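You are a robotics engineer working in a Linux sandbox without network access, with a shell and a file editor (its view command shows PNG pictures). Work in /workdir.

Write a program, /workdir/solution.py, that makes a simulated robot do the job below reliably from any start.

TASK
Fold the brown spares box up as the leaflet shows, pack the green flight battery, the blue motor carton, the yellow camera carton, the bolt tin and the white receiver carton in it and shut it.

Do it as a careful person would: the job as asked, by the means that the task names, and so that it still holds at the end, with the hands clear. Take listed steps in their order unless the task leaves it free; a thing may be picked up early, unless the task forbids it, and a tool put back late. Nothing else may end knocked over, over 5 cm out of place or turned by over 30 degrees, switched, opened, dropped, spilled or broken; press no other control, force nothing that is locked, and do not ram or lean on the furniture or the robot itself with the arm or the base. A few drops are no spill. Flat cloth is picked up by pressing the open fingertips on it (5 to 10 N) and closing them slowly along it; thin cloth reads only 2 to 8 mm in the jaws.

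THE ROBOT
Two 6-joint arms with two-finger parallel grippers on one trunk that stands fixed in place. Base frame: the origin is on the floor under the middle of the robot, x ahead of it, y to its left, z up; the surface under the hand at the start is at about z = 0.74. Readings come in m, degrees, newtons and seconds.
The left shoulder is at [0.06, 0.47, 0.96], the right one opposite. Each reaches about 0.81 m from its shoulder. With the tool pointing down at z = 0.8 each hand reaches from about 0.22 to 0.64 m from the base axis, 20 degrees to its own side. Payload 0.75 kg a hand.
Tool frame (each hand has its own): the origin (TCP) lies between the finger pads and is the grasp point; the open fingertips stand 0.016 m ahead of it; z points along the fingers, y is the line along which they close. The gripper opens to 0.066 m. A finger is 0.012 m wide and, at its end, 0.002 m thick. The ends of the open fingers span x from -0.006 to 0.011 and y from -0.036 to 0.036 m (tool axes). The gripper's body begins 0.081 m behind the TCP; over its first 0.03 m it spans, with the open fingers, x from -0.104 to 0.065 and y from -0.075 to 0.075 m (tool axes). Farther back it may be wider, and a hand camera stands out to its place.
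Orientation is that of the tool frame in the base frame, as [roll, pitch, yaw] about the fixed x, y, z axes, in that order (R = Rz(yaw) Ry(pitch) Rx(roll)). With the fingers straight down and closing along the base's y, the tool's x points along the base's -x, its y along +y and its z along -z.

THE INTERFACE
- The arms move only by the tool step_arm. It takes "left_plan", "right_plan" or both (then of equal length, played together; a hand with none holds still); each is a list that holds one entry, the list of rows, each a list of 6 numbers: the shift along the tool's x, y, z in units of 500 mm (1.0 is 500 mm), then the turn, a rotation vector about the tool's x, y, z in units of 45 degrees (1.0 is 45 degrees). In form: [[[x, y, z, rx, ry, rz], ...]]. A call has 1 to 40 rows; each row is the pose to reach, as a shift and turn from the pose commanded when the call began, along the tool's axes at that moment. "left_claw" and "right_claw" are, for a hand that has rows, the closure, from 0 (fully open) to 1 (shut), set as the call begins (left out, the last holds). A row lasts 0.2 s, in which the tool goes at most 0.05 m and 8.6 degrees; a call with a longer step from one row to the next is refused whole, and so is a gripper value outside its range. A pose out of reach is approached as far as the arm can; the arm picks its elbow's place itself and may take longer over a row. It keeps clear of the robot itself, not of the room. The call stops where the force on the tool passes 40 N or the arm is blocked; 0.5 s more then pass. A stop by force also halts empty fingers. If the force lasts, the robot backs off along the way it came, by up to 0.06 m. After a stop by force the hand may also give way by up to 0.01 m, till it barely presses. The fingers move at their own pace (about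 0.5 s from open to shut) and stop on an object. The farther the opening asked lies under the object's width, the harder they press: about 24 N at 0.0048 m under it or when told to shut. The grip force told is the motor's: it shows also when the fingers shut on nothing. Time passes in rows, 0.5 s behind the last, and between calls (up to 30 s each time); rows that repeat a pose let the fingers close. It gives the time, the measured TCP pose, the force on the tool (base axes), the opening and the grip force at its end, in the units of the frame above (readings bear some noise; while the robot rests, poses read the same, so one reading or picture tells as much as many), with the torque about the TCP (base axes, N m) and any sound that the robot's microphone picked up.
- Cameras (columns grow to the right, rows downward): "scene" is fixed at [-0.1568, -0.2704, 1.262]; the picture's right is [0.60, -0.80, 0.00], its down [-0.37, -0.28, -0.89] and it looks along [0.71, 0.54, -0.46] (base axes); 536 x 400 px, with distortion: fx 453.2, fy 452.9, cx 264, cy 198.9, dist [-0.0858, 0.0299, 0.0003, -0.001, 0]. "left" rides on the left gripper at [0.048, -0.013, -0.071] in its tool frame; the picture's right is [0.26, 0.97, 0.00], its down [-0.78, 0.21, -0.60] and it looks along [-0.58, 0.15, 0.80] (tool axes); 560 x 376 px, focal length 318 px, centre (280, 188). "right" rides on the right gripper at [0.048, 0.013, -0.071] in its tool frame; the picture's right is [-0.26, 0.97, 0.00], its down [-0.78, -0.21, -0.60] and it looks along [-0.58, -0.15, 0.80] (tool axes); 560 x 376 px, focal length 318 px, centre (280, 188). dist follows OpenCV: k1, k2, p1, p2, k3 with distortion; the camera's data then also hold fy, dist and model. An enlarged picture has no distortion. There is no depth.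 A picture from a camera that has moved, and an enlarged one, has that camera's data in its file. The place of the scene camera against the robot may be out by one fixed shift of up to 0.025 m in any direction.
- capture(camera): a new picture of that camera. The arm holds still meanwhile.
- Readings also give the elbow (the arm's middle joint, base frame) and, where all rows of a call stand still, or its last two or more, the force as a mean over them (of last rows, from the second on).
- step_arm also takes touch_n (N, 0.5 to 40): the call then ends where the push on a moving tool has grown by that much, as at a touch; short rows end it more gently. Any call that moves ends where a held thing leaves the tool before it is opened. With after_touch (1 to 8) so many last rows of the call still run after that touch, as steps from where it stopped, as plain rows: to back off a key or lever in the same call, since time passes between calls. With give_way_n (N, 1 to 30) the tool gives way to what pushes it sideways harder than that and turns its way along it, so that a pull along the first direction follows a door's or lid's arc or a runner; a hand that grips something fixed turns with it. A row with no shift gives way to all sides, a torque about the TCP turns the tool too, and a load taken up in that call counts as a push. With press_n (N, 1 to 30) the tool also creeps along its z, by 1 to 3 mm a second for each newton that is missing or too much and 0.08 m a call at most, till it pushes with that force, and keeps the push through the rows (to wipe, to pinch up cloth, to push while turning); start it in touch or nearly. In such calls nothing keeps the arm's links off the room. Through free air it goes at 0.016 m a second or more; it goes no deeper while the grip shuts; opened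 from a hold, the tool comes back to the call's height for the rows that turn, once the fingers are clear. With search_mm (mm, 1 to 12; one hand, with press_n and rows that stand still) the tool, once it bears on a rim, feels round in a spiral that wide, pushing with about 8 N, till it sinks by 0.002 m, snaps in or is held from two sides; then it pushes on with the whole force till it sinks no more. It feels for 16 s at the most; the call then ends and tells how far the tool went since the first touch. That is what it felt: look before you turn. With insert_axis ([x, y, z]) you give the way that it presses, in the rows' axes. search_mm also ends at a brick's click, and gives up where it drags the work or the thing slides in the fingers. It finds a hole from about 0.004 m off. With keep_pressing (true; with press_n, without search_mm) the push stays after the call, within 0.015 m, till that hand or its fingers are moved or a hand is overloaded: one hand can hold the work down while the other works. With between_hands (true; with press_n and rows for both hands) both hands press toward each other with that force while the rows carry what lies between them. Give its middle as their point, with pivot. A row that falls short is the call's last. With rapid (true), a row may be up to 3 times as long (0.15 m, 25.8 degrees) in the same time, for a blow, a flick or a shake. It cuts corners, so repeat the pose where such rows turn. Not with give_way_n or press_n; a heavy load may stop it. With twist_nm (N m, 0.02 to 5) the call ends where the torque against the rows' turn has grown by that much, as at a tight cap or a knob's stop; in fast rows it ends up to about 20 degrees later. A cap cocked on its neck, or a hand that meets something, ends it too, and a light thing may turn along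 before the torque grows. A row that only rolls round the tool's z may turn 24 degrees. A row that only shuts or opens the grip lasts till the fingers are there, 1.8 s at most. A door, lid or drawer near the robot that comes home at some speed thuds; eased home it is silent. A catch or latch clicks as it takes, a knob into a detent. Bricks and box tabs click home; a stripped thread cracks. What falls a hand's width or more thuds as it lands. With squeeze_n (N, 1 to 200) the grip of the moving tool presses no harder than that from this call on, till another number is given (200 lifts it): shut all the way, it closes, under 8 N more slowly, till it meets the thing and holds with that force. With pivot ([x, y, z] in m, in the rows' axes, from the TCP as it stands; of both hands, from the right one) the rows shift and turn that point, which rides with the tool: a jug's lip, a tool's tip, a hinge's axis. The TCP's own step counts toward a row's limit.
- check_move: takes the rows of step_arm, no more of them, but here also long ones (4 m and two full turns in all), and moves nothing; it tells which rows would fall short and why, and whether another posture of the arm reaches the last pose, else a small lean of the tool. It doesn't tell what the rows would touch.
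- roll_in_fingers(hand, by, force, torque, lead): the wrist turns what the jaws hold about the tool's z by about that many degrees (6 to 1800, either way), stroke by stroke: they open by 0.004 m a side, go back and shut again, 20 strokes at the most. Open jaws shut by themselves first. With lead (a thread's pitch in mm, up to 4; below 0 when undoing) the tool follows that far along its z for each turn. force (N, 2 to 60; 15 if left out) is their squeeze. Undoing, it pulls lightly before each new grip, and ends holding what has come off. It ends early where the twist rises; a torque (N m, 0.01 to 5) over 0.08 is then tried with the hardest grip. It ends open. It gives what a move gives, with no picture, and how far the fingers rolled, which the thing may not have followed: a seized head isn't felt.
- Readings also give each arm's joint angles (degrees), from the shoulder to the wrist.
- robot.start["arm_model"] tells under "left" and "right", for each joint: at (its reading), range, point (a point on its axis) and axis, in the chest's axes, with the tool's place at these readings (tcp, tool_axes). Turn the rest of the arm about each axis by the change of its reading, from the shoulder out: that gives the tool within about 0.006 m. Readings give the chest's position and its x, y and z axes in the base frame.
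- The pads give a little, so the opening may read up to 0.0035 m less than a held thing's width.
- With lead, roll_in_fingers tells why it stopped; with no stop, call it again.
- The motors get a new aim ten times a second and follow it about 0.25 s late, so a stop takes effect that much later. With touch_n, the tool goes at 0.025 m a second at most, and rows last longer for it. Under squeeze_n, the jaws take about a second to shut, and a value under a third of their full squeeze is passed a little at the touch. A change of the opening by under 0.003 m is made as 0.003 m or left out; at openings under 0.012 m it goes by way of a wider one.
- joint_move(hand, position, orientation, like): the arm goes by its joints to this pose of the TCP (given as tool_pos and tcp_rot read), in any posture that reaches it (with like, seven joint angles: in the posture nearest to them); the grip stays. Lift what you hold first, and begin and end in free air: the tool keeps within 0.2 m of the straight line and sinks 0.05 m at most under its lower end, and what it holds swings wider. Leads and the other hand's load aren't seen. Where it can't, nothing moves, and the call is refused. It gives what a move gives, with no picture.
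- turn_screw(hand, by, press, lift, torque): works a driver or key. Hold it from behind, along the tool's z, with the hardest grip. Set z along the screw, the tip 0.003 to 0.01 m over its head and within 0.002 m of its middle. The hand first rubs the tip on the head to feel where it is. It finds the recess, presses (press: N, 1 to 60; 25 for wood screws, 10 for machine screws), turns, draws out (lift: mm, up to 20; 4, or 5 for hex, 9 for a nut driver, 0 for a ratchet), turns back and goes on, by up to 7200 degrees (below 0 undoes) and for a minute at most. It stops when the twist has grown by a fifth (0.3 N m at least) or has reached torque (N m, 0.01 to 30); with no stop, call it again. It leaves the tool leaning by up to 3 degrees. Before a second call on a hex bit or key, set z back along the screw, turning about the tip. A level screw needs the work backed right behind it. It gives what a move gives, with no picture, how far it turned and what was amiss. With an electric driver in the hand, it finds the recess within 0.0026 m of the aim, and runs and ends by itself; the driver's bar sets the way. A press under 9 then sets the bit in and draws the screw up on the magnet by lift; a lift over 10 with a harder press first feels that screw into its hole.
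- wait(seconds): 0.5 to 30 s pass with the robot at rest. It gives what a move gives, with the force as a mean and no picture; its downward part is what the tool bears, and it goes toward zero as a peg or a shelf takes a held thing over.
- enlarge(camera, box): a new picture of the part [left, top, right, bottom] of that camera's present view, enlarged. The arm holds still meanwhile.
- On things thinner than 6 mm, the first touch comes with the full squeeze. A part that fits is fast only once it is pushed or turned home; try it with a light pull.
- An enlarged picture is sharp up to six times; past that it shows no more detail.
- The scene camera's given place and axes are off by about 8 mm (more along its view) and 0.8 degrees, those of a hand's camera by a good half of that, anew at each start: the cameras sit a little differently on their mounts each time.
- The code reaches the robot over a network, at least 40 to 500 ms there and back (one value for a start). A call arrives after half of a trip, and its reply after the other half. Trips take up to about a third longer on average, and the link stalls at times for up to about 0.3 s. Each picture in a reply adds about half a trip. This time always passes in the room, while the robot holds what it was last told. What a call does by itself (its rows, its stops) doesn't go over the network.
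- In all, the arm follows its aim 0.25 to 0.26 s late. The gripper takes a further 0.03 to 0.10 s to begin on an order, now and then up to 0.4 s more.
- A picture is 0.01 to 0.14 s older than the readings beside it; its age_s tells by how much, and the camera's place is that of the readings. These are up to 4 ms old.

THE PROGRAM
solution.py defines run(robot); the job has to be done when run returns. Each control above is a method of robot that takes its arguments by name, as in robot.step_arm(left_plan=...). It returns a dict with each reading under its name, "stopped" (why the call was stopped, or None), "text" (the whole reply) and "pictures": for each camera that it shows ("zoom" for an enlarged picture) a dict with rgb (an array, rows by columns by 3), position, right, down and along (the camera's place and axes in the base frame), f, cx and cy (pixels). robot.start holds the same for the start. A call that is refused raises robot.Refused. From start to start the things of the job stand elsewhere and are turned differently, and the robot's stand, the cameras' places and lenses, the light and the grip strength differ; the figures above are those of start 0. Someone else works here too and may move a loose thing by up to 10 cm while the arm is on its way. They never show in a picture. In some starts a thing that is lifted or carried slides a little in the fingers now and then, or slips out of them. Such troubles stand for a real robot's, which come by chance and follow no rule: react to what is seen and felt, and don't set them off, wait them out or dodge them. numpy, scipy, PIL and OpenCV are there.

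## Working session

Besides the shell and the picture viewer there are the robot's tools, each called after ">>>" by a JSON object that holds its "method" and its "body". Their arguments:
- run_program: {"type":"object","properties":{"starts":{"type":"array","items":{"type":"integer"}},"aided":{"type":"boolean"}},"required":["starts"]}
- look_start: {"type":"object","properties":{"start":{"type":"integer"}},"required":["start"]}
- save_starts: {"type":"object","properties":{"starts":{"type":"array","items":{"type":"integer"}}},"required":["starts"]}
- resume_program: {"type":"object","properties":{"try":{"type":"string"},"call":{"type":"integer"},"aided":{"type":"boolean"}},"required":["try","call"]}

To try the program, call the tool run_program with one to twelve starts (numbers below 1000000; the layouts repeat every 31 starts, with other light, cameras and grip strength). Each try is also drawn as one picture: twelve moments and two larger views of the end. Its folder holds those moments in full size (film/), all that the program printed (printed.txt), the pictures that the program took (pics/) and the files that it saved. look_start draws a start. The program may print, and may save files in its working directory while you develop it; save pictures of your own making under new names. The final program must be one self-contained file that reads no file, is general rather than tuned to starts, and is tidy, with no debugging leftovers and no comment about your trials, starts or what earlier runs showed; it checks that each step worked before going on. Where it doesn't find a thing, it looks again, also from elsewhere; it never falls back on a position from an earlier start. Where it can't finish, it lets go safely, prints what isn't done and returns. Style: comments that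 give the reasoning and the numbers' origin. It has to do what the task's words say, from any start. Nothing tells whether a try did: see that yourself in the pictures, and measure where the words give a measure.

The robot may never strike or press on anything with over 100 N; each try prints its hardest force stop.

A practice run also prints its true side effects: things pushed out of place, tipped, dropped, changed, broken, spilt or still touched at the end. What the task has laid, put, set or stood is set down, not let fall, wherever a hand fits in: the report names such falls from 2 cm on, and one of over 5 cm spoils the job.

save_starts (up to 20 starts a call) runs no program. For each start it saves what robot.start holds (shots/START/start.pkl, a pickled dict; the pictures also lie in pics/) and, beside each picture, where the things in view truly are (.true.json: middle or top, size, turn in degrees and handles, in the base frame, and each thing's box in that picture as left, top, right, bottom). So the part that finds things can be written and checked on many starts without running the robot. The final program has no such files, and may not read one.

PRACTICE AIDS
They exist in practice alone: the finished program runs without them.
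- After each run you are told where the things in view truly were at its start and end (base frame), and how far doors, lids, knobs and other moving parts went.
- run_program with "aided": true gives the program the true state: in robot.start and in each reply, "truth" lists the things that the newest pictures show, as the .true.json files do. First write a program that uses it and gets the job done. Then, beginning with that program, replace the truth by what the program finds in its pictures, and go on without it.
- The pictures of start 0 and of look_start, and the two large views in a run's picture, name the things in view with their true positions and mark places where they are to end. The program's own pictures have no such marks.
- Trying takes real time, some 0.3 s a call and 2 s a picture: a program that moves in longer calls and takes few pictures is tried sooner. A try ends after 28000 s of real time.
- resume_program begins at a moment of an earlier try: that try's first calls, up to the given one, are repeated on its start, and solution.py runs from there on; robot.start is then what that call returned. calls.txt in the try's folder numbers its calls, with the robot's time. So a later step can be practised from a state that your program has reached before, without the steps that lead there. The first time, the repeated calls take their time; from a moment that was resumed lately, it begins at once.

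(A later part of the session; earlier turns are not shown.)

```bash
cd /workdir; cat src/main.py; cat src/bench.py
```

```text
from shut import *
# ---------------------------------------------------------------- the job

def fold_sides(bench):
    """The side that the hand reaches better comes first; it is then the handle to bring the other within reach."""
    def rating(name):
        try:
            return stance(bench, name, ROCKING, (0, 25, -25))[1]
        except Trouble:
            return -np.inf

    first, second = sorted(("left side", "right side"), key=rating, reverse=True)
    crease(bench, first)
    slide(bench, first, 0.33, [(-70, -235), (0, -235), (70, -235), (-165, 0), (165, 0)], second)
    crease(bench, second)


def fold_front(bench):
    for name in ("left front ear", "right front ear"):
        fold_ear(bench, name)
    crease(bench, "wall top")
    lock_front(bench)


def fold_back(bench):
    for name in ("left back ear", "right back ear"):
        fold_ear(bench, name)
    unpin(bench)


def fold_lid(bench):
    """Wings and flap can be creased only while the lid lies flat on the table."""
    for name in ("right lid wing", "left lid wing", "lid flap"):
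        slide(bench, "front wall", 0.42, [(-60, -140), (60, -140), (-155, 245), (155, 245), (0, 385)], name)
        crease(bench, name)


STEPS = (("find the box and the goods", survey), ("fold the sides up", fold_sides), ("fold and lock the front wall", fold_front),
         ("turn the back ears in", fold_back), ("fold the lid's wings and flap", fold_lid), ("pack the goods", pack),
         ("shut the box", shut))


def leave(bench):
    """Both hands let go and go back to where they are clear of everything."""
    for arm in bench.rig.arms:
        try:
            if arm.now[2, 3] < bench.ground.height + 0.14:
                bench.withdraw(arm)
            if bench.box:
                bench.travel(arm, PARK)
        except Trouble as trouble:
            print(f"the {arm.side} hand stays where it is: {trouble}")


def run(robot):
    bench = Bench(Rig(robot))
    for i, (_, step) in enumerate(STEPS):
        try:
            step(bench)
        except Trouble as trouble:
            print(f"Gave up: {trouble}. Not done: {'; '.join(what for what, _ in STEPS[i:])}.")
            break
    else:
        print("The box is folded, packed and shut.")
    leave(bench)
from goods import *
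# ---------------------------------------------------------------- the work place

PARK = np.radians([5, 0, 75, 0, 95, 0])  # hand high beside the work, clear of the other arm
TRUNK = Block(pose(), (0.36, 1.2, 0.93))  # the robot keeps its hands out of this (from check_move)


def ease(arm, poses):
    """The least margin of the joints over the poses; more than 20 degrees is of no use."""
    q, least = None, 20.0
    for T in poses:
        q = arm.solve(T, q)
        if q is None:
            return -180.0
        least = min(least, arm.margin(q))
    return least


def viewpoint(arm, eye, target, right):
    """The tool pose that puts the hand's camera at 'eye', with 'target' a little above the middle
    of its picture, where the fingers hide the least."""
    z = unit(target - eye)
    x = unit(right - z * np.dot(right, z))
    return pose(np.c_[x, np.cross(z, x), z] @ spin(0, np.radians(-8)), eye) @ inv(arm.mount)


class Bench:
    """What is known of the table, the box and the goods, and the free moves among them."""

    def __init__(self, rig):
        self.rig, self.ground = rig, Ground(0.74)
        self.box, self.goods = None, {}
        self.vacated = []  # places on the board from which goods were taken

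    def blocks(self, arm, but=None, alone=False):
        """The goods and the robot itself; 'alone', without the other hand, which can make room."""
        other = self.rig.other(arm).goal
        hand = [Block(other @ pose(p=(-0.02, 0, -0.2)), (0.17, 0.15, 0.14)), Block(other @ pose(p=(0, 0, -0.06)), (0.05, 0.1, 0.076))]
        return [TRUNK] + [t for name, t in self.goods.items() if name != but] + ([] if alone else hand)

    def panels(self):
        spans = {name: (p.outline.min(0), p.outline.max(0)) for name, p in PANELS.items()}
        return [Block(self.box.frame(name) @ pose(p=np.r_[(low + high) / 2, 0]), np.r_[high - low, CARD])
                for name, (low, high) in spans.items()]

    def room(self, poses, blocks, width=OPEN, spared=0.0):
        """How far the hand, but for the last 'spared' m of its fingers, keeps from all things at each
        pose. What is only known as a patch on the table is taken as 6.5 cm high, and as 30 cm at
        the back, where the leaflet stands."""
        skin = hand_points(width)
        skin = skin[skin[:, 2] <= TIP[2] - spared]
        points = np.array([apply(T, skin) for T in poses])
        height = points[..., 2] - self.ground.height
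        apart = np.maximum(self.ground.at(self.ground.to_tall, points), height - np.where(points[..., 0] > 0.66, 0.3, 0.065))
        over = height + 0.8 * np.maximum(skin[:, 2] + 0.01, 0)  # the tips may touch the table
        return np.min([apart, over] + [b.distance(points) for b in blocks], axis=(0, 2))

    def best(self, arm, options, what, width=OPEN):
        """Of the options (cost, poses, way) for work on the box, the way that leaves the joints
        the most margin and the hand 8 mm of room."""
        blocks, panels, top, way = self.blocks(arm), self.panels(), -np.inf, None
        for score, poses, this in sorted(((ease(arm, p) - cost, p, w) for cost, p, w in options), key=lambda o: -o[0]):
            if score <= top:
                break
            room = min(self.room(poses, blocks, width).min(), self.room(poses, panels, width, 0.075).min())
            score -= max(8 - room / MM, 0)
            if score > top:
                top, way = score, this
        if top < -25:
            raise Trouble(f"the {arm.side} hand finds no way to {what}")
        return way, top

    def travel(self, arm, goal, width=None, carried=None):
        """A free move to a pose or to joint angles. It is straight in the joints but for the
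        shoulder, which lifts the hand over what is in the way."""
        rig, blocks = self.rig, self.blocks(arm, carried) + self.panels()
        if arm.lost:
            rig.jump(arm, arm.q)
        start, end = arm.aim, arm.solve(goal) if np.ndim(goal) == 2 else goal
        if end is None:
            raise Trouble(f"the {arm.side} hand does not reach {goal[:3, 3].round(3)}")
        t = np.linspace(0, 1, 19)
        ways = []
        for lift in np.radians(range(0, 41, 5)):
            path = start + np.outer(t, end - start) - np.outer(np.minimum(6 * np.minimum(t, 1 - t), 1) * lift, np.eye(6)[1])
            rooms = self.room([arm.true(q) for q in path], blocks)
            wanted = np.minimum(0.05 if carried else 0.035, np.minimum(rooms[0] + 0.05 * t, rooms[-1] + 0.05 * (1 - t)) - 0.003)
            ways.append((min((rooms - wanted).min(), 0) - lift * MM, path))
            if np.all(rooms > wanted):
                break
        rig.swing(arm, *max(ways, key=lambda way: way[0])[1][[3, 15, 18]], width=width)

    def withdraw(self, arm):
        """Let go where the hand is, and leave: first back along the fingers, then up."""
        arm.press, arm.pinning, arm.aim = 0.0, False, arm.q
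        back = arm.now @ pose(p=-Z * 0.02)
        self.rig.move(arm, shifted(arm.now, Z * 3 * MM), width=min(arm.width + 0.014, OPEN), squeeze_n=200)
        for rise in (0.07, 0.04, 0.01):
            if ease(arm, [back, shifted(back, Z * rise)]) > -4:
                self.rig.move(arm, back, shifted(back, Z * rise), step=0.015)
                break

    def until(self, done, step, what, tries=3):
        """Repeat a step until the check says that it has worked."""
        for _ in range(tries):
            try:
                step()
            except Trouble as trouble:
                print(f"{what}: {trouble}")
                for arm in self.rig.arms:
                    if not arm.pinning and arm.now[2, 3] < self.ground.height + 0.14:
                        self.withdraw(arm)
            if done():
                return
        raise Trouble(f"could not {what}")

    def view(self, arm, target, slant=(0, 0, 0), distance=0.24):
        """A picture of this point, from above or, as 'slant' has it, from one side."""
        options = []
        for aside in [np.zeros(3)] + [rot(Z, a) @ X * r for a in range(0, 360, 45) for r in (0.25, 0.55, 0.9)]:
            for roll in range(0, 360, 30):
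                T = viewpoint(arm, target + distance * unit(Z + slant + aside), target, rot(Z, roll) @ X)
                q = arm.solve(T)
                if arm.margin(q) > 3 and q[4] > 0.4:
                    options.append((np.linalg.norm((q - arm.aim) * [2, 2, 1, 1, 1, 0.7]) + 5 * np.linalg.norm(aside), T))
        blocks = self.blocks(arm) + self.panels()
        for _, T in sorted(options, key=lambda option: option[0]):
            if self.room([T], blocks)[0] > 0.025:
                self.travel(arm, T, OPEN)
                return self.rig.look(arm)
        raise Trouble(f"the {arm.side} hand finds no view of {target.round(2)}")

    def track(self, point=(0, 0, 0), loose=None, slant=(0, 0, 0), spread=(0.22, 0.22, 0), or_else=()):
        """Look at this point of the box (mm, its axes) from two sides and bring its model up to date;
        'or_else' are other angles that it may have. Where the pictures do not bear the model out,
        look again from farther off and other sides."""
        arm, loose = self.rig.left, loose or {}
        for turn, distance in ((0, 0.32), (90, 0.4), (0, 0.32), (45, 0.4), (90, 0.32), (135, 0.4), (45, 0.32)):
            target = apply(self.box.place, np.array(point) * MM)
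            slants = [self.box.place[:3, :3] @ (slant + k * rot(Z, turn) @ spread) for k in (-1, 1)]
            slants.sort(key=lambda s: -np.dot(s, arm.now[:3, 3] - target))
            shots = [self.view(arm, target, s, distance) for s in slants]
            share, box = max((refit(self.box.bent(angles), shots, loose) for angles in ({}, *or_else)), key=lambda fit: fit[0])
            if share < 0.85:  # it may have been pushed or moved
                angles = (box if or_else else self.box).angle
                places = [shifted(self.box.place, rot(Z, a) @ X * 0.02) for a in range(0, 360, 90)]
                fits = [refit(Box(place, angles), shots, loose) for place in places + [self.ground.find(Box(places[0], angles), shots)[0]]]
                share, box = max([(share + 0.03, box)] + fits, key=lambda fit: fit[0])
            if share > 0.65:
                jump, self.box = gap(box.place, self.box.place)[0], box
                if distance < 0.35 and jump < 0.05:
                    return self.box.angle
        raise Trouble("the box is not to be seen as expected")

    def nearer(self, point):
        """The arm that looks after this part of the table; the other one makes room."""
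        arm = self.rig.right if point[1] < 0.03 else self.rig.left
        self.make_room(arm, point)
        return arm

    def make_room(self, arm, point):
        other = self.rig.other(arm)
        if abs(other.now[1, 3] - point[1]) < 0.3:
            self.travel(other, PARK)

    def without_twin(self, shot, name):
        """The picture without the other thing of the same paint, which might run into this one."""
        twins = [thing.corners() for other, thing in self.goods.items() if other != name and GOODS[other][1] == GOODS[name][1]]
        return shot | {"open": shot["open"] * (1 - cv2.dilate(painted(shot, twins), np.ones((5, 5))))}

    def sight(self, arm, name, point):
        """Look straight down at this point. If the thing lies there, on any of its faces, note how."""
        shot = self.without_twin(self.view(arm, np.r_[point[:2], self.ground.height + 0.025], distance=0.2), name)
        size = np.array(GOODS[name][0]) * MM
        fits = [spot(shot, name, size, self.ground.height, point, 0.05)]
        if fits[0][0] < 0.88:
            for order in ([0, 2, 1], [1, 2, 0]):
                share, thing = spot(shot, name, size[order], self.ground.height, point, 0.05)
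                fits.append((share - 0.05, thing))
        share, thing = max(fits, key=lambda fit: fit[0])
        if share > 0.72:
            self.goods[name] = thing
        return share > 0.72

    def seek(self, names):
        """Look for these goods: where they were last seen, then all over the table, from the right on.
        What looks like one of them from afar gets a close look."""
        missing = list(names)
        stations = [self.goods[name].place[:2, 3] for name in names if name in self.goods]
        stations += [(x, y) for y in (-0.18, -0.33, 0.0, 0.18, 0.36, 0.54) for x in (0.37, 0.53)]
        for station in stations:
            arm = self.nearer(station)
            shot = self.view(arm, np.r_[station, self.ground.height], distance=0.3)
            self.ground.add(shot, self.box)
            for name in list(missing):
                share, thing = spot(shot, name, np.array(GOODS[name][0]) * MM, self.ground.height, station, 0.16)
                if share > 0.35 and thing.place[0, 3] < 0.67 and self.sight(arm, name, thing.place[:3, 3]):
                    missing.remove(name)
            if not missing:
                return
        raise Trouble(f"the {' and the '.join(missing)} could not be found")
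```

```bash
cd /workdir; cat src/fold.py
```

```text
from survey import *
# ---------------------------------------------------------------- creasing

INNER, MIDDLE, OUTER = -1, 0, 1


class Stance:
    """A hand that works across a crease: the jaws close at right angles to it.

    Places are in mm from the crease: x outward, z up. 'roll' tips the hand's top inward, about
    the crease. Free choices, made for the arm's sake: which finger is the outer one ('flip'),
    a lean about the line along which the jaws close, and the place along the crease."""

    def __init__(self, arm, frame, flip=1, lean=0, along=0):
        self.arm, self.frame, self.flip, self.lean, self.along = arm, frame, flip, lean, along

    def tip(self, which, width):
        """The lowest point of that fingertip; its edge is 10 mm wide."""
        return finger(which * self.flip, width * MM) + X * 5 * MM * np.clip(-self.lean / 5, -1, 1)

    def at(self, which, x, z, roll, width):
        R = self.frame[:3, :3] @ spin(1, -np.radians(roll))
        R = tool(np.zeros(3), np.zeros(3), -R[:, 2], self.flip * R[:, 0])[:3, :3] @ spin(1, np.radians(self.lean))
        return pose(R, apply(self.frame, np.array([x, self.along, z]) * MM) - R @ self.tip(which, width))

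    def where(self, which):
        """x and z of a fingertip, as the readings have it."""
        return apply(inv(self.frame) @ self.arm.now, self.tip(which, self.arm.width / MM))[::2] / MM

    def go(self, rig, key, step=0.012, **options):
        for _ in range(2):
            try:
                return rig.move(self.arm, self.at(*key), step=step, about=self.tip(key[0], key[4]), **options)
            except Slipped:  # card that slides on a finger ends the call early
                continue

    def lag(self, key):
        """How far (mm) the fingertip has stayed above its aim."""
        return self.where(key[0])[1] - key[2]


def stance(bench, name, keys, places=(0,), most_lean=30):
    """The left hand's best stance at this crease for these poses, and how good it is."""
    options = [Stance(bench.rig.left, bench.box.crease(name), flip, lean, along) for flip in (1, -1)
               for lean in range(-most_lean, most_lean + 1, 10) for along in places]
    return bench.best(bench.rig.left, [(abs(s.lean) / 2 + abs(s.along) / 8, [s.at(*key) for key in keys], s) for s in options],
                      f"work at the {name}")


def polar(r, angle, out=0.0):
    """The point r mm up a panel that stands at this angle, 'out' mm off its outer side."""
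    a = np.radians(angle)
    return r * np.cos(a) + out * np.sin(a), r * np.sin(a) - out * np.cos(a)


def sprung(angle):
    """Where a crease comes to rest after it was bent this far (measured on this card)."""
    return 0.6 * (angle - 13)


PRESS = 17  # N on the fingertip that holds the blank down


def bear(rig, st, which, x, z, roll, width, force=PRESS):
    """Set one fingertip down at x, z and press with it. Returns where the readings have it."""
    arm, tip = st.arm, st.tip(which, width)
    arm.press, arm.drag = 0, np.zeros(3)
    path = rig.trace(arm, [st.at(which, x, z + rise, roll, width) for rise in (7, 0)], 0.005, tip)
    rig.play({arm: path}, loaded=True, rest=0)
    arm.press, arm.press_at = force, tip
    rig.play({arm: [arm.aim]}, loaded=True, rest=0)
    return st.where(which)


class Rocker:
    """A hand whose inner fingertip pins the blank beside a crease while the hand rolls about that
    tip and the jaws move. Both jaws move alike, so the hand has to go along with them."""

    def __init__(self, bench, st, back, wide, height):
        self.rig, self.st, self.arm, self.roll = bench.rig, st, st.arm, 0.0
        rig = self.rig
        bench.travel(st.arm, st.at(INNER, -back, height + 40, 0, wide), OPEN)
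        rig.move(st.arm, st.at(INNER, -back, height + 18, 0, wide), st.at(INNER, -back, height + 8, 0, wide),
                 step=0.015, width=wide * MM, squeeze_n=200)
        x, z = -back - 0.7 * (st.where(INNER)[0] + back), 0.0
        if height < 3:
            # The outer tip has to graze the table, which may end before the panel does. So both
            # tips feel the card, and the hand rolls till the outer one is the card's 3 mm lower.
            outer = bear(rig, st, OUTER, x + 0.6 * wide, 0, -4, wide, 8)[1]
            st.arm.press = 0
            st.go(rig, (OUTER, x + 0.6 * wide, 8, 0, wide), loaded=True, rest=0)
            st.go(rig, (INNER, x, 8, 0, wide), loaded=True, rest=0)
            z = bear(rig, st, INNER, x, 0, 2, wide, 8)[1]
            self.roll = np.degrees((outer - 2.9 - z) / wide)
        self.x, self.z = bear(rig, st, INNER, x, z, self.roll, wide)

    @property
    def width(self):
        return self.arm.width / MM

    def to(self, roll, width, shut=0.0, squeeze=7, pace=3.5, press=PRESS):
        """Roll while the jaws go to 'width'; they are told to shut by 'shut' mm more. Under 8 N
        they close 2.8 mm in a row, and they open faster than the arm can follow."""
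        st, arm = self.st, self.arm
        for _ in range(2):
            n = int(max(abs(roll - self.roll) / pace, (self.width - width) / 2.8)) + 1
            path = [arm.aim]
            for k in range(1, n + 1):
                w = width if width > self.width else self.width + (width - self.width) * k / n
                path.append(arm.solve(st.at(INNER, self.x, self.z, self.roll + (roll - self.roll) * k / n, w), path[-1]))
                if path[-1] is None:
                    raise Trouble(f"the {arm.side} hand cannot roll there")
            arm.press, arm.press_at = press, st.tip(INNER, width)
            # While the jaws squeeze, a pull inward moves their load from the pinning finger to the outer one.
            arm.drag = -st.frame[:3, 0] * (0.33 if shut else 0)
            try:
                self.rig.play({arm: path[1:]}, {arm: (width - shut) * MM}, loaded=True, rest=0, squeeze_n=squeeze)
                self.roll = roll
                break
            except Slipped:  # the panel's edge has begun to slide on the finger, as it has to
                x, z = st.where(OUTER) - st.where(INNER)
                self.roll = np.degrees(np.arctan2(z, x))

    def leave(self):
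        """Ease off and open in steps: a rolled hand that opens at once rams its lower fingertip into
        the table. The blank stays pinned until the panel has sprung back. A tip that has slid into
        the crease would lift the blank, unless the hand rolls upright first."""
        self.to(self.roll, min(self.width + 3, 66), squeeze=200, press=7)
        for _ in range(6):
            width = min(self.width + 8 / np.sin(np.radians(max(self.roll, 20))), 66)
            self.to(self.roll, width, squeeze=200, press=7)
            if width > 58:
                break
        self.to(15, 66, squeeze=200, pace=6, press=7)
        self.arm.press = 0
        back = self.arm.goal @ pose(p=-Z * 0.025)
        self.rig.move(self.arm, back, shifted(back, Z * 0.04), step=0.015, rest=0)


def carried(length, back, up, roll):
    """The opening at this roll if the panel's edge sticks to the outer finger 'up' mm above the tip."""
    a = np.radians(roll)
    along, across = back * np.cos(a), back * np.sin(a) + up
    return along + np.sqrt(max(length ** 2 - across ** 2, 0))


def peel(bench, st, length, back):
    """Raise a flat panel: the outer fingertip grips its 3 mm cut edge and carries it round."""
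    hand = Rocker(bench, st, back, min(back + length + 7, 66), 0)
    level = hand.roll
    hand.to(level, back + length, 8, 11)
    hand.to(level + 4, hand.width, 8, 11, pace=1)
    hand.to(20, hand.width - 1, 7, 11)
    hand.to(42, hand.width - 3.5, 5, 9, press=PRESS + 3)
    hand.leave()
    return 48


def bend(bench, st, length, angle, limit):
    """Take a low panel on: it is carried by its edge, since that slides on the finger only when
    50 degrees steeper than the hand's roll. If it gets steep enough so, the closing jaws push it
    round the crease. Returns the angle that it aimed at."""
    edge, height = polar(length, angle, 1.5)
    back = 61.5 - edge
    hand = Rocker(bench, st, back, 66, height)
    hand.to(0, back + edge - 2, 6)
    short = back + edge - hand.width
    for roll, press in ((22, PRESS), (44, PRESS + 3)):  # the steeper panel takes more of the load off the pin
        hand.to(roll, max(carried(length, back, height - 3, roll) - short, hand.width - 10), 2, press=press)
    most = 44 + np.degrees(np.arcsin(min((0.7 * back + height - 3) / length, 1)))
    if most > 86:
        most = min(limit, 128)
        width = back * np.sin(np.radians(most - 5)) / np.sin(np.radians(most - 49))
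        while hand.width > width + 2:
            before, step = hand.width, min(12, hand.width - width)
            hand.to(44, before - step)
            if hand.width > before - 0.4 * step:
                break
    hand.leave()
    return most


def take_panel(rig, T, squeeze=200):
    """The left hand goes the last bit to a panel and shuts on it."""
    rig.move(rig.left, T, step=0.015, rest=0)
    rig.grip(rig.left, 0, rows=4, squeeze_n=squeeze)
    if not 1 * MM < rig.left.width < 14 * MM:
        raise Trouble("the card is not between the jaws")


def fold_over(bench, name, length, most):
    """Take a standing panel by its faces and turn it about its crease. The hand can follow it to
    135 degrees; from there the upper fingertip presses it on."""
    rig, arm, angle = bench.rig, bench.rig.left, bench.box.angle[name]
    start, rest = max(angle, 78), sprung(most) + 3
    askew = np.radians(start - angle)

    def held(a, r=length - 11):
        return MIDDLE, *polar(r, a), a - 90, 3

    def pushed(a):
        return OUTER, *polar(length - 11, a, 1.5), 45, 12

    st = stance(bench, name, [held(start, length + 35), held(start), held(110), held(135)], (0, 25, -25))[0]
    bench.travel(arm, st.at(*held(start, length + 35)), (24 + 2 * length * np.sin(askew)) * MM)
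    take_panel(rig, st.at(*held(start, length * np.cos(askew) - 11)))
    rig.move(arm, *[st.at(*held(a)) for a in np.linspace(start, min(most, 135), 7)], step=0.014)
    if most > 137:
        # At 137 degrees the roots of a side's ears meet the floor; each degree more takes 2 N.
        for a, force in ((137, 2), (144, 11), (148, 17), (152, 22), (155, 26)) if "side" in name else ((137, 0), (most, 1)):
            arm.press, arm.press_at, arm.drag = force, st.tip(OUTER, 12), -st.frame[:3, 0] * 0.3
            st.go(rig, pushed(a), 0.005, width=12 * MM, loaded=True)
            if np.linalg.norm(arm.force) > 28:  # the robot stops at 40 N
                break
        arm.press = 0
        st.go(rig, pushed(135), 0.005, loaded=True, rest=0)
        st.go(rig, held(135), 0.005, width=0, loaded=True)
    rig.move(arm, *[st.at(*held(a)) for a in np.linspace(min(most, 135), rest, 5)], step=0.014)
    rig.grip(arm, 24 * MM, rows=1)
    st.go(rig, held(rest, length + 35), 0.02, rest=0)
    return most


# For each kind of panel: its length and the pin's place behind the crease for the first lift (mm), the
# angle at which it has to rest at the least, and how far it is bent for that. The sides must stand
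# upright, or their ears prop the inner wall; so must the wings, or they land on the sides. The flap
# is left short: its spring holds the lid shut.
CREASING = {"side": (51.5, 8, 77, 150), "wing": (43, 8, 81, 168), "flap": (44, 8, 57, 117), "top": (57.3, 3.5, 30, 85)}
ROCKING = [(INNER, -10, 0, 0, 66), (INNER, -10, 0, 44, 50), (INNER, -30, 0, 0, 66), (INNER, -30, 0, 44, 25), (INNER, -20, 80, 0, 66)]


def crease(bench, name):
    """Card springs back by almost half, and the jaws span little more than a panel, so the panel
    is taken up in three or four goes, with a look after each."""
    length, back, least, most = CREASING[name.split()[-1]]
    point = apply(PANELS[name].crease, -X * 0.03) / MM

    def stands():
        return bench.track(point, {name: (0, 93)})[name] >= least

    def go():
        nonlocal most
        angle = bench.box.angle[name]
        if angle > 52:
            reached = fold_over(bench, name, length, most)
            most += 5
        else:
            st = stance(bench, name, ROCKING, (0, 25, -25))[0]
            reached = peel(bench, st, length, back) if angle < 8 else bend(bench, st, length, angle, most)
        bench.box = bench.box.bent({name: sprung(reached)})

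    bench.track(point)
    bench.until(stands, go, f"fold the {name} up", 10)


# ---------------------------------------------------------------- moving the box

def berth(bench, y, extra, name):
    """A way to the best place for the box; none if it is well where it is. Near x = 0.42, with the
    lid to the right, the left arm reaches every crease. 'extra' are points (mm) where the fingers will
    need room. Where the table is crowded, the crease that comes next, 'name', goes first: the hand
    has to pin it on the table and within 0.52 m of the shoulder, also when rolled inward."""
    box, ground = bench.box, bench.ground
    skin = np.vstack(Box(np.eye(4), box.angle).slabs())[::2]
    needed = np.vstack([skin, np.pad(extra, ((0, 0), (0, 1))) * MM])
    now = np.r_[box.place[:2, 3], np.degrees(heading_of(box.place)) % 360]

    def place(p):
        return on_table(p[0], p[1], np.radians(p[2]), box.place[2, 3])

    def crowding(p, points):
        points = apply(place(p), points)
        return max(0.012 - min(ground.at(ground.to_things, points).min(), points[:, 0].min() - 0.13), 0) / MM

    def cost(p):
        work = apply(place(p) @ PANELS[name].crease, np.outer([-0.008, -0.12], X))[:, :2]
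        far = np.linalg.norm(work - bench.rig.left.chain.shoulder[:2], axis=1).max() - 0.52
        misses = np.r_[(p - [0.42, y, 178]) / [0.015, 0.07, 7], max(far, 0) / 0.02, max(ground.EDGE + 0.005 - work[0, 0], 0) / 0.005]
        return np.sum(misses ** 2) + crowding(p, needed) / 3

    goal = min((np.array([x, v, a]) for x in np.arange(0.39, 0.48, 0.01) for v in np.arange(0.1, 0.47, 0.01)
                for a in range(158, 191, 4)), key=cost)
    if cost(now) < cost(goal) + 0.8:
        return []
    t = np.linspace(0, 1, 17)[:, None]
    ways = [(np.hypot(dx, dy) * 50 + abs(goal[2] + turn - now[2]) / 30, now + t * (goal + [0, 0, turn] - now) + np.sin(np.pi * t) * [dx, dy, 0])
            for dx in np.arange(-0.12, 0.1, 0.03) for dy in np.arange(-0.09, 0.1, 0.03) for turn in (-360, 0, 360)]
    return [place(p) for p in min(ways, key=lambda way: way[0] + sum(crowding(p, skin) for p in way[1]) / 4)[1]]


def wall_grips(bench, name):
    """Grips from above on a standing wall: (cost, pose in the box's axes)."""
    frame = inv(bench.box.place) @ bench.box.crease(name)
    return [(abs(lean) / 4, Stance(bench.rig.left, frame, flip, lean).at(MIDDLE, -3.2 if name == "front wall" else 1, 16, 0, 30))
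            for flip in (1, -1) for lean in range(-40, 41, 10)]


def carry_by_wall(bench, poses):
    """Take the wall at the first pose, go through the others and let go."""
    rig, arm = bench.rig, bench.rig.left
    bench.travel(arm, shifted(poses[0], Z * 0.06), 36 * MM)
    take_panel(rig, poses[0])
    rig.move(arm, *poses[1:], step=0.014)
    rig.grip(arm, 30 * MM, rows=2)
    rig.move(arm, shifted(poses[-1], Z * 0.06), step=0.02, rest=0)


def slide(bench, wall, *needs):
    """Slide the box to its berth by a standing wall, with a new grip where the wrist runs out."""
    def go():
        way = berth(bench, *needs)
        for end in (17, 12, 8, 4):
            options = [(cost, [shifted(way[0] @ G, Z * 0.06)] + [B @ G for B in way[:end]], G) for cost, G in wall_grips(bench, wall)]
            if max(ease(bench.rig.left, poses) for _, poses, _ in options) > 0:
                break
        G = bench.best(bench.rig.left, options, f"take the {wall}", 30 * MM)[0]
        carry_by_wall(bench, [B @ G for B in way[:end]])
        bench.box = Box(way[end - 1], bench.box.angle)

    def there():
        bench.track((0, 30, 0), {wall: (60, 93)} if "side" in wall else None)
        return not berth(bench, *needs)

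    if berth(bench, *needs):
        bench.until(there, go, "slide the box within reach", 5)


def pin(bench):
    """The right hand holds the lid down with both open fingertips, so that the blank cannot slide."""
    rig, arm = bench.rig, bench.rig.right
    if arm.pinning:
        return
    bench.make_room(arm, apply(bench.box.place, Y * 0.29))
    options = []
    for x, y in ((0, 335), (0, 295), (0, 255), (40, 335), (-40, 335)):
        point = apply(bench.box.place, np.array([x, y, 2]) * MM)
        out = unit((point - arm.chain.shoulder) * [1, 1, 0])
        for lean in range(0, 51, 10):
            for flip in (1, -1):
                T = tool(TIP + X * 5 * MM * flip * (lean > 0), point, rot(np.cross(out, Z), lean) @ -Z, flip * np.cross(Z, out))
                options.append((lean / 5 + (335 - y + abs(x)) / 20, [shifted(T, Z * 0.06), T], T))
    T = bench.best(arm, options, "hold the lid down")[0]
    bench.travel(arm, shifted(T, Z * 0.06), OPEN)
    rig.move(arm, shifted(T, Z * 0.01), step=0.02, rest=0)
    rig.move(arm, T, step=0.005, rest=0)
    arm.press, arm.press_at, arm.drag, arm.pinning = 14, TIP, np.zeros(3), True
    rig.play({arm: [arm.aim]}, loaded=True)


def unpin(bench):
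    arm = bench.rig.right
    if arm.pinning:
        arm.press, arm.pinning = 0, False
        bench.rig.move(arm, shifted(arm.goal, Z * 0.01), shifted(arm.goal, Z * 0.06), step=0.015, loaded=True)
    bench.travel(arm, PARK)


# ---------------------------------------------------------------- ears and walls

def holding(box, name, point, toward, flip, lean):
    """The tool pose that pinches this point of a panel (mm on the flat blank), with the fingers
    pointing 'toward' along the panel and leaning in its plane."""
    along = spin(2, np.radians(lean)) @ np.r_[toward, 0.0]
    return box.frame(name) @ tool(TIP, np.r_[np.array(point) * MM, CARD / 2], along, flip * Z)


def fold_ear(bench, name):
    """Turn an ear so far that it rests square. While the sides are loose a push only bends them, so
    the jaws take a front ear. A back ear is pushed with shut fingers, which get it nearer to the side:
    it runs 18 degrees ahead of them. Left short of square, it would jam the back wall."""
    rig, arm, side = bench.rig, bench.rig.left, PANELS[name].parent
    sx, sy = np.sign(PANELS[name].crease[:2, 3])
    ahead, most, least = (0, 160, 58) if "front" in name else (18, 180, 86)

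    def look():
        # Seen from the box's middle, an ear that is not in stands out against the table.
        return bench.track((sx * 80, sy * 80, 0), {side: (70, 93), name: (-18, 90)}, (-0.35 * sx, 0, 0))[name] > least

    def go():
        nonlocal least
        least -= 2  # an ear that will go no farther has to do
        pin(bench)
        look()
        box = bench.box
        start, wall, rest = box.angle[name] - 1.8 * ahead, (box.angle[side] + 88) / 2, sprung(most) - 1.8 * ahead

        def poses(flip, lean):
            def at(ear, height=130):
                return holding(box.bent({name: ear, side: wall}), name, (sx * height, sy * 128), (-sx, 0), flip, lean)
            return ([at(start, 180)] + [at(a) for a in np.linspace(start, most - ahead, 12)]
                    + [at(a) for a in np.linspace(most - ahead, rest, 6)] + [at(rest, 180)])

        above, held, *turn, away = bench.best(arm, [(abs(a) / 3, poses(f, a), poses(f, a)) for f in (1, -1) for a in range(-30, 31, 10)],
                                              f"turn the {name}", 30 * MM)[0]
        bench.travel(arm, above, 0 if ahead else 30 * MM)
        if ahead:
            rig.move(arm, held, *turn, away, step=0.016)
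        else:
            take_panel(rig, held, 10)
            rig.move(arm, *turn, step=0.016)
            rig.grip(arm, 24 * MM, rows=1, squeeze_n=200)
            rig.move(arm, away, step=0.02, rest=0)
        bench.box = box.bent({name: min(sprung(most), 86)})

    bench.until(look, go, f"turn the {name} in", 4)


def raise_front(bench):
    """Crease the front wall and its top with the inner wall as a handle; a push would only lift the blank.
    The top has two creases 6 mm apart, and the tabs reach their slots only if the outer one has been
    bent square. A push along the front wall puts more of the load on that one."""
    rig, arm, box = bench.rig, bench.rig.left, bench.box
    front, top = max(box.angle["front wall"], 0), box.angle["wall top"]
    start = max(top, min(top + 22, 65 - front))

    def poses(flip, lean):
        def at(front, top, reach=160):
            return holding(box.bent({"front wall": front, "wall top": top}), "inner wall", (0, -reach), (0, 1), flip, lean)
        return ([at(front, start, 235), at(front, start, 184)],
                [shifted(at(a, max(top, front + start - a), 184), -Z * 2 * MM) for a in np.linspace(front, 68, 6)] + [at(30, top, 184)],
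                [at(30, top + 3)],
                [at(a, b) for a, b, _ in dip],
                [at(4, 105), at(10, 76), at(40, 70), at(66, 62), at(92, 56), at(68, 66), at(44, 76)],
                [at(44, 76, 225)])

    dip = (44, 50, 18), (45, 78, 18), (44, 102, 16), (24, 120, 13), (5, 135, 11)  # front wall, top, newtons
    options = [(abs(a) / 4, poses(f, a)) for f in (1, -1) for a in range(-30, 31, 10)]
    (above, held), lift, deeper, turn, carry, away = bench.best(arm, [(cost, sum(way, []), way) for cost, way in options],
                                                                "take the inner wall", 30 * MM)[0]
    bench.travel(arm, above, 58 * MM)
    take_panel(rig, held)
    rig.move(arm, *lift, step=0.014)
    rig.grip(arm, 44 * MM, rows=2)
    take_panel(rig, *deeper)
    for T, (a, _, force) in zip(turn, dip):
        arm.press, arm.press_at, arm.drag = force * np.sin(np.radians(a)), TIP, box.place[:3, 1] / np.tan(np.radians(a))
        rig.move(arm, T, step=0.014, loaded=True)
    arm.press = 0
    rig.move(arm, *carry, step=0.014, loaded=True)
    rig.grip(arm, 36 * MM, rows=1)
    rig.move(arm, *away, step=0.02, rest=0)
    bench.box = box.bent({"front wall": 42, "wall top": 76})


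LOCKED = {"front wall": 89.5, "wall top": 85, "inner wall": 95, "left side": 89, "right side": 89,
          "left front ear": 90, "right front ear": 90}


def roll_over(bench):
    """The open jaws push the front wall upright and sink over it like a fork, with the inner fingertip
    on the inner wall's arc. For the last 20 degrees the tabs scrape along the floor, which takes the
    jaws' whole force at the wall's very edge. True if the tabs were heard to click into their slots."""
    rig = bench.rig
    fork = [(OUTER, *key) for key in ((-1, 36, -38, 48), (0.5, 33.5, -33, 47), (0.5, 31.5, -28, 46), (1, 29.5, -25, 45.5), (1, 28, -22, 45),
                                      (1.5, 25, -16, 42), (1.5, 22, -10, 39), (1.5, 18, -4, 35), (1.5, 12, 0, 30), (1.5, 4, 3, 27))]
    start = (OUTER, 95, 36, -38, 48)
    st = stance(bench, "front wall", [start] + fork[::3], most_lean=10)[0]
    bench.travel(st.arm, shifted(st.at(*start), Z * 0.04), 48 * MM)
    st.go(rig, start, 0.015, rest=0, squeeze_n=200)
    for key in fork:
        st.go(rig, key, 0.008 if key is fork[0] else 0.004, width=key[4] * MM, loaded=True)
        for roll in (-5, 0) * 4:  # rocking lets the ears slide back to the front wall
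            if st.lag(key) < 4:
                break
            st.go(rig, (*key[:3], key[3] + roll, key[4]), 0.004, loaded=True)
    rig.text = ""
    for _ in range(4):
        for roll in (0, -6, 4):
            st.go(rig, (OUTER, 1.5, 3.5, roll, max(st.arm.width / MM - 8, 9)), 0.004, width=0, loaded=True)
        if st.arm.width < 10 * MM:
            st.go(rig, (OUTER, 3, 3.5, 0, 13), 0.004, width=13 * MM, loaded=True, rest=3)
        if "click" in rig.text:
            break
    rig.grip(st.arm, 30 * MM if "click" in rig.text else OPEN, rows=2)
    st.go(rig, (MIDDLE, -3, 90, 0, 30), 0.015)
    return "click" in rig.text


def lock_front(bench):
    """Raise the front wall and roll its inner wall over. It is locked if the tabs have clicked and
    the wall, which would spring back to about 50 degrees, stands upright by itself."""
    clicked = False

    def look():
        states = [{"front wall": 50, "wall top": 70, "inner wall": 30}, LOCKED]
        return bench.track((0, -70, 0), {"front wall": (0, 100), "wall top": (20, 110)}, or_else=() if clicked else states)["front wall"]

    def go():
        nonlocal clicked
        pin(bench)
        if bench.box.angle["front wall"] < 28:
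            raise_front(bench)
            bench.track((0, -70, 0), {"front wall": (0, 100), "wall top": (30, 110)})
        clicked |= roll_over(bench)
        bench.box = bench.box.bent(LOCKED)

    bench.until(lambda: look() > 80 and clicked, go, "lock the front wall", 5)
    bench.box = bench.box.bent(LOCKED)
```

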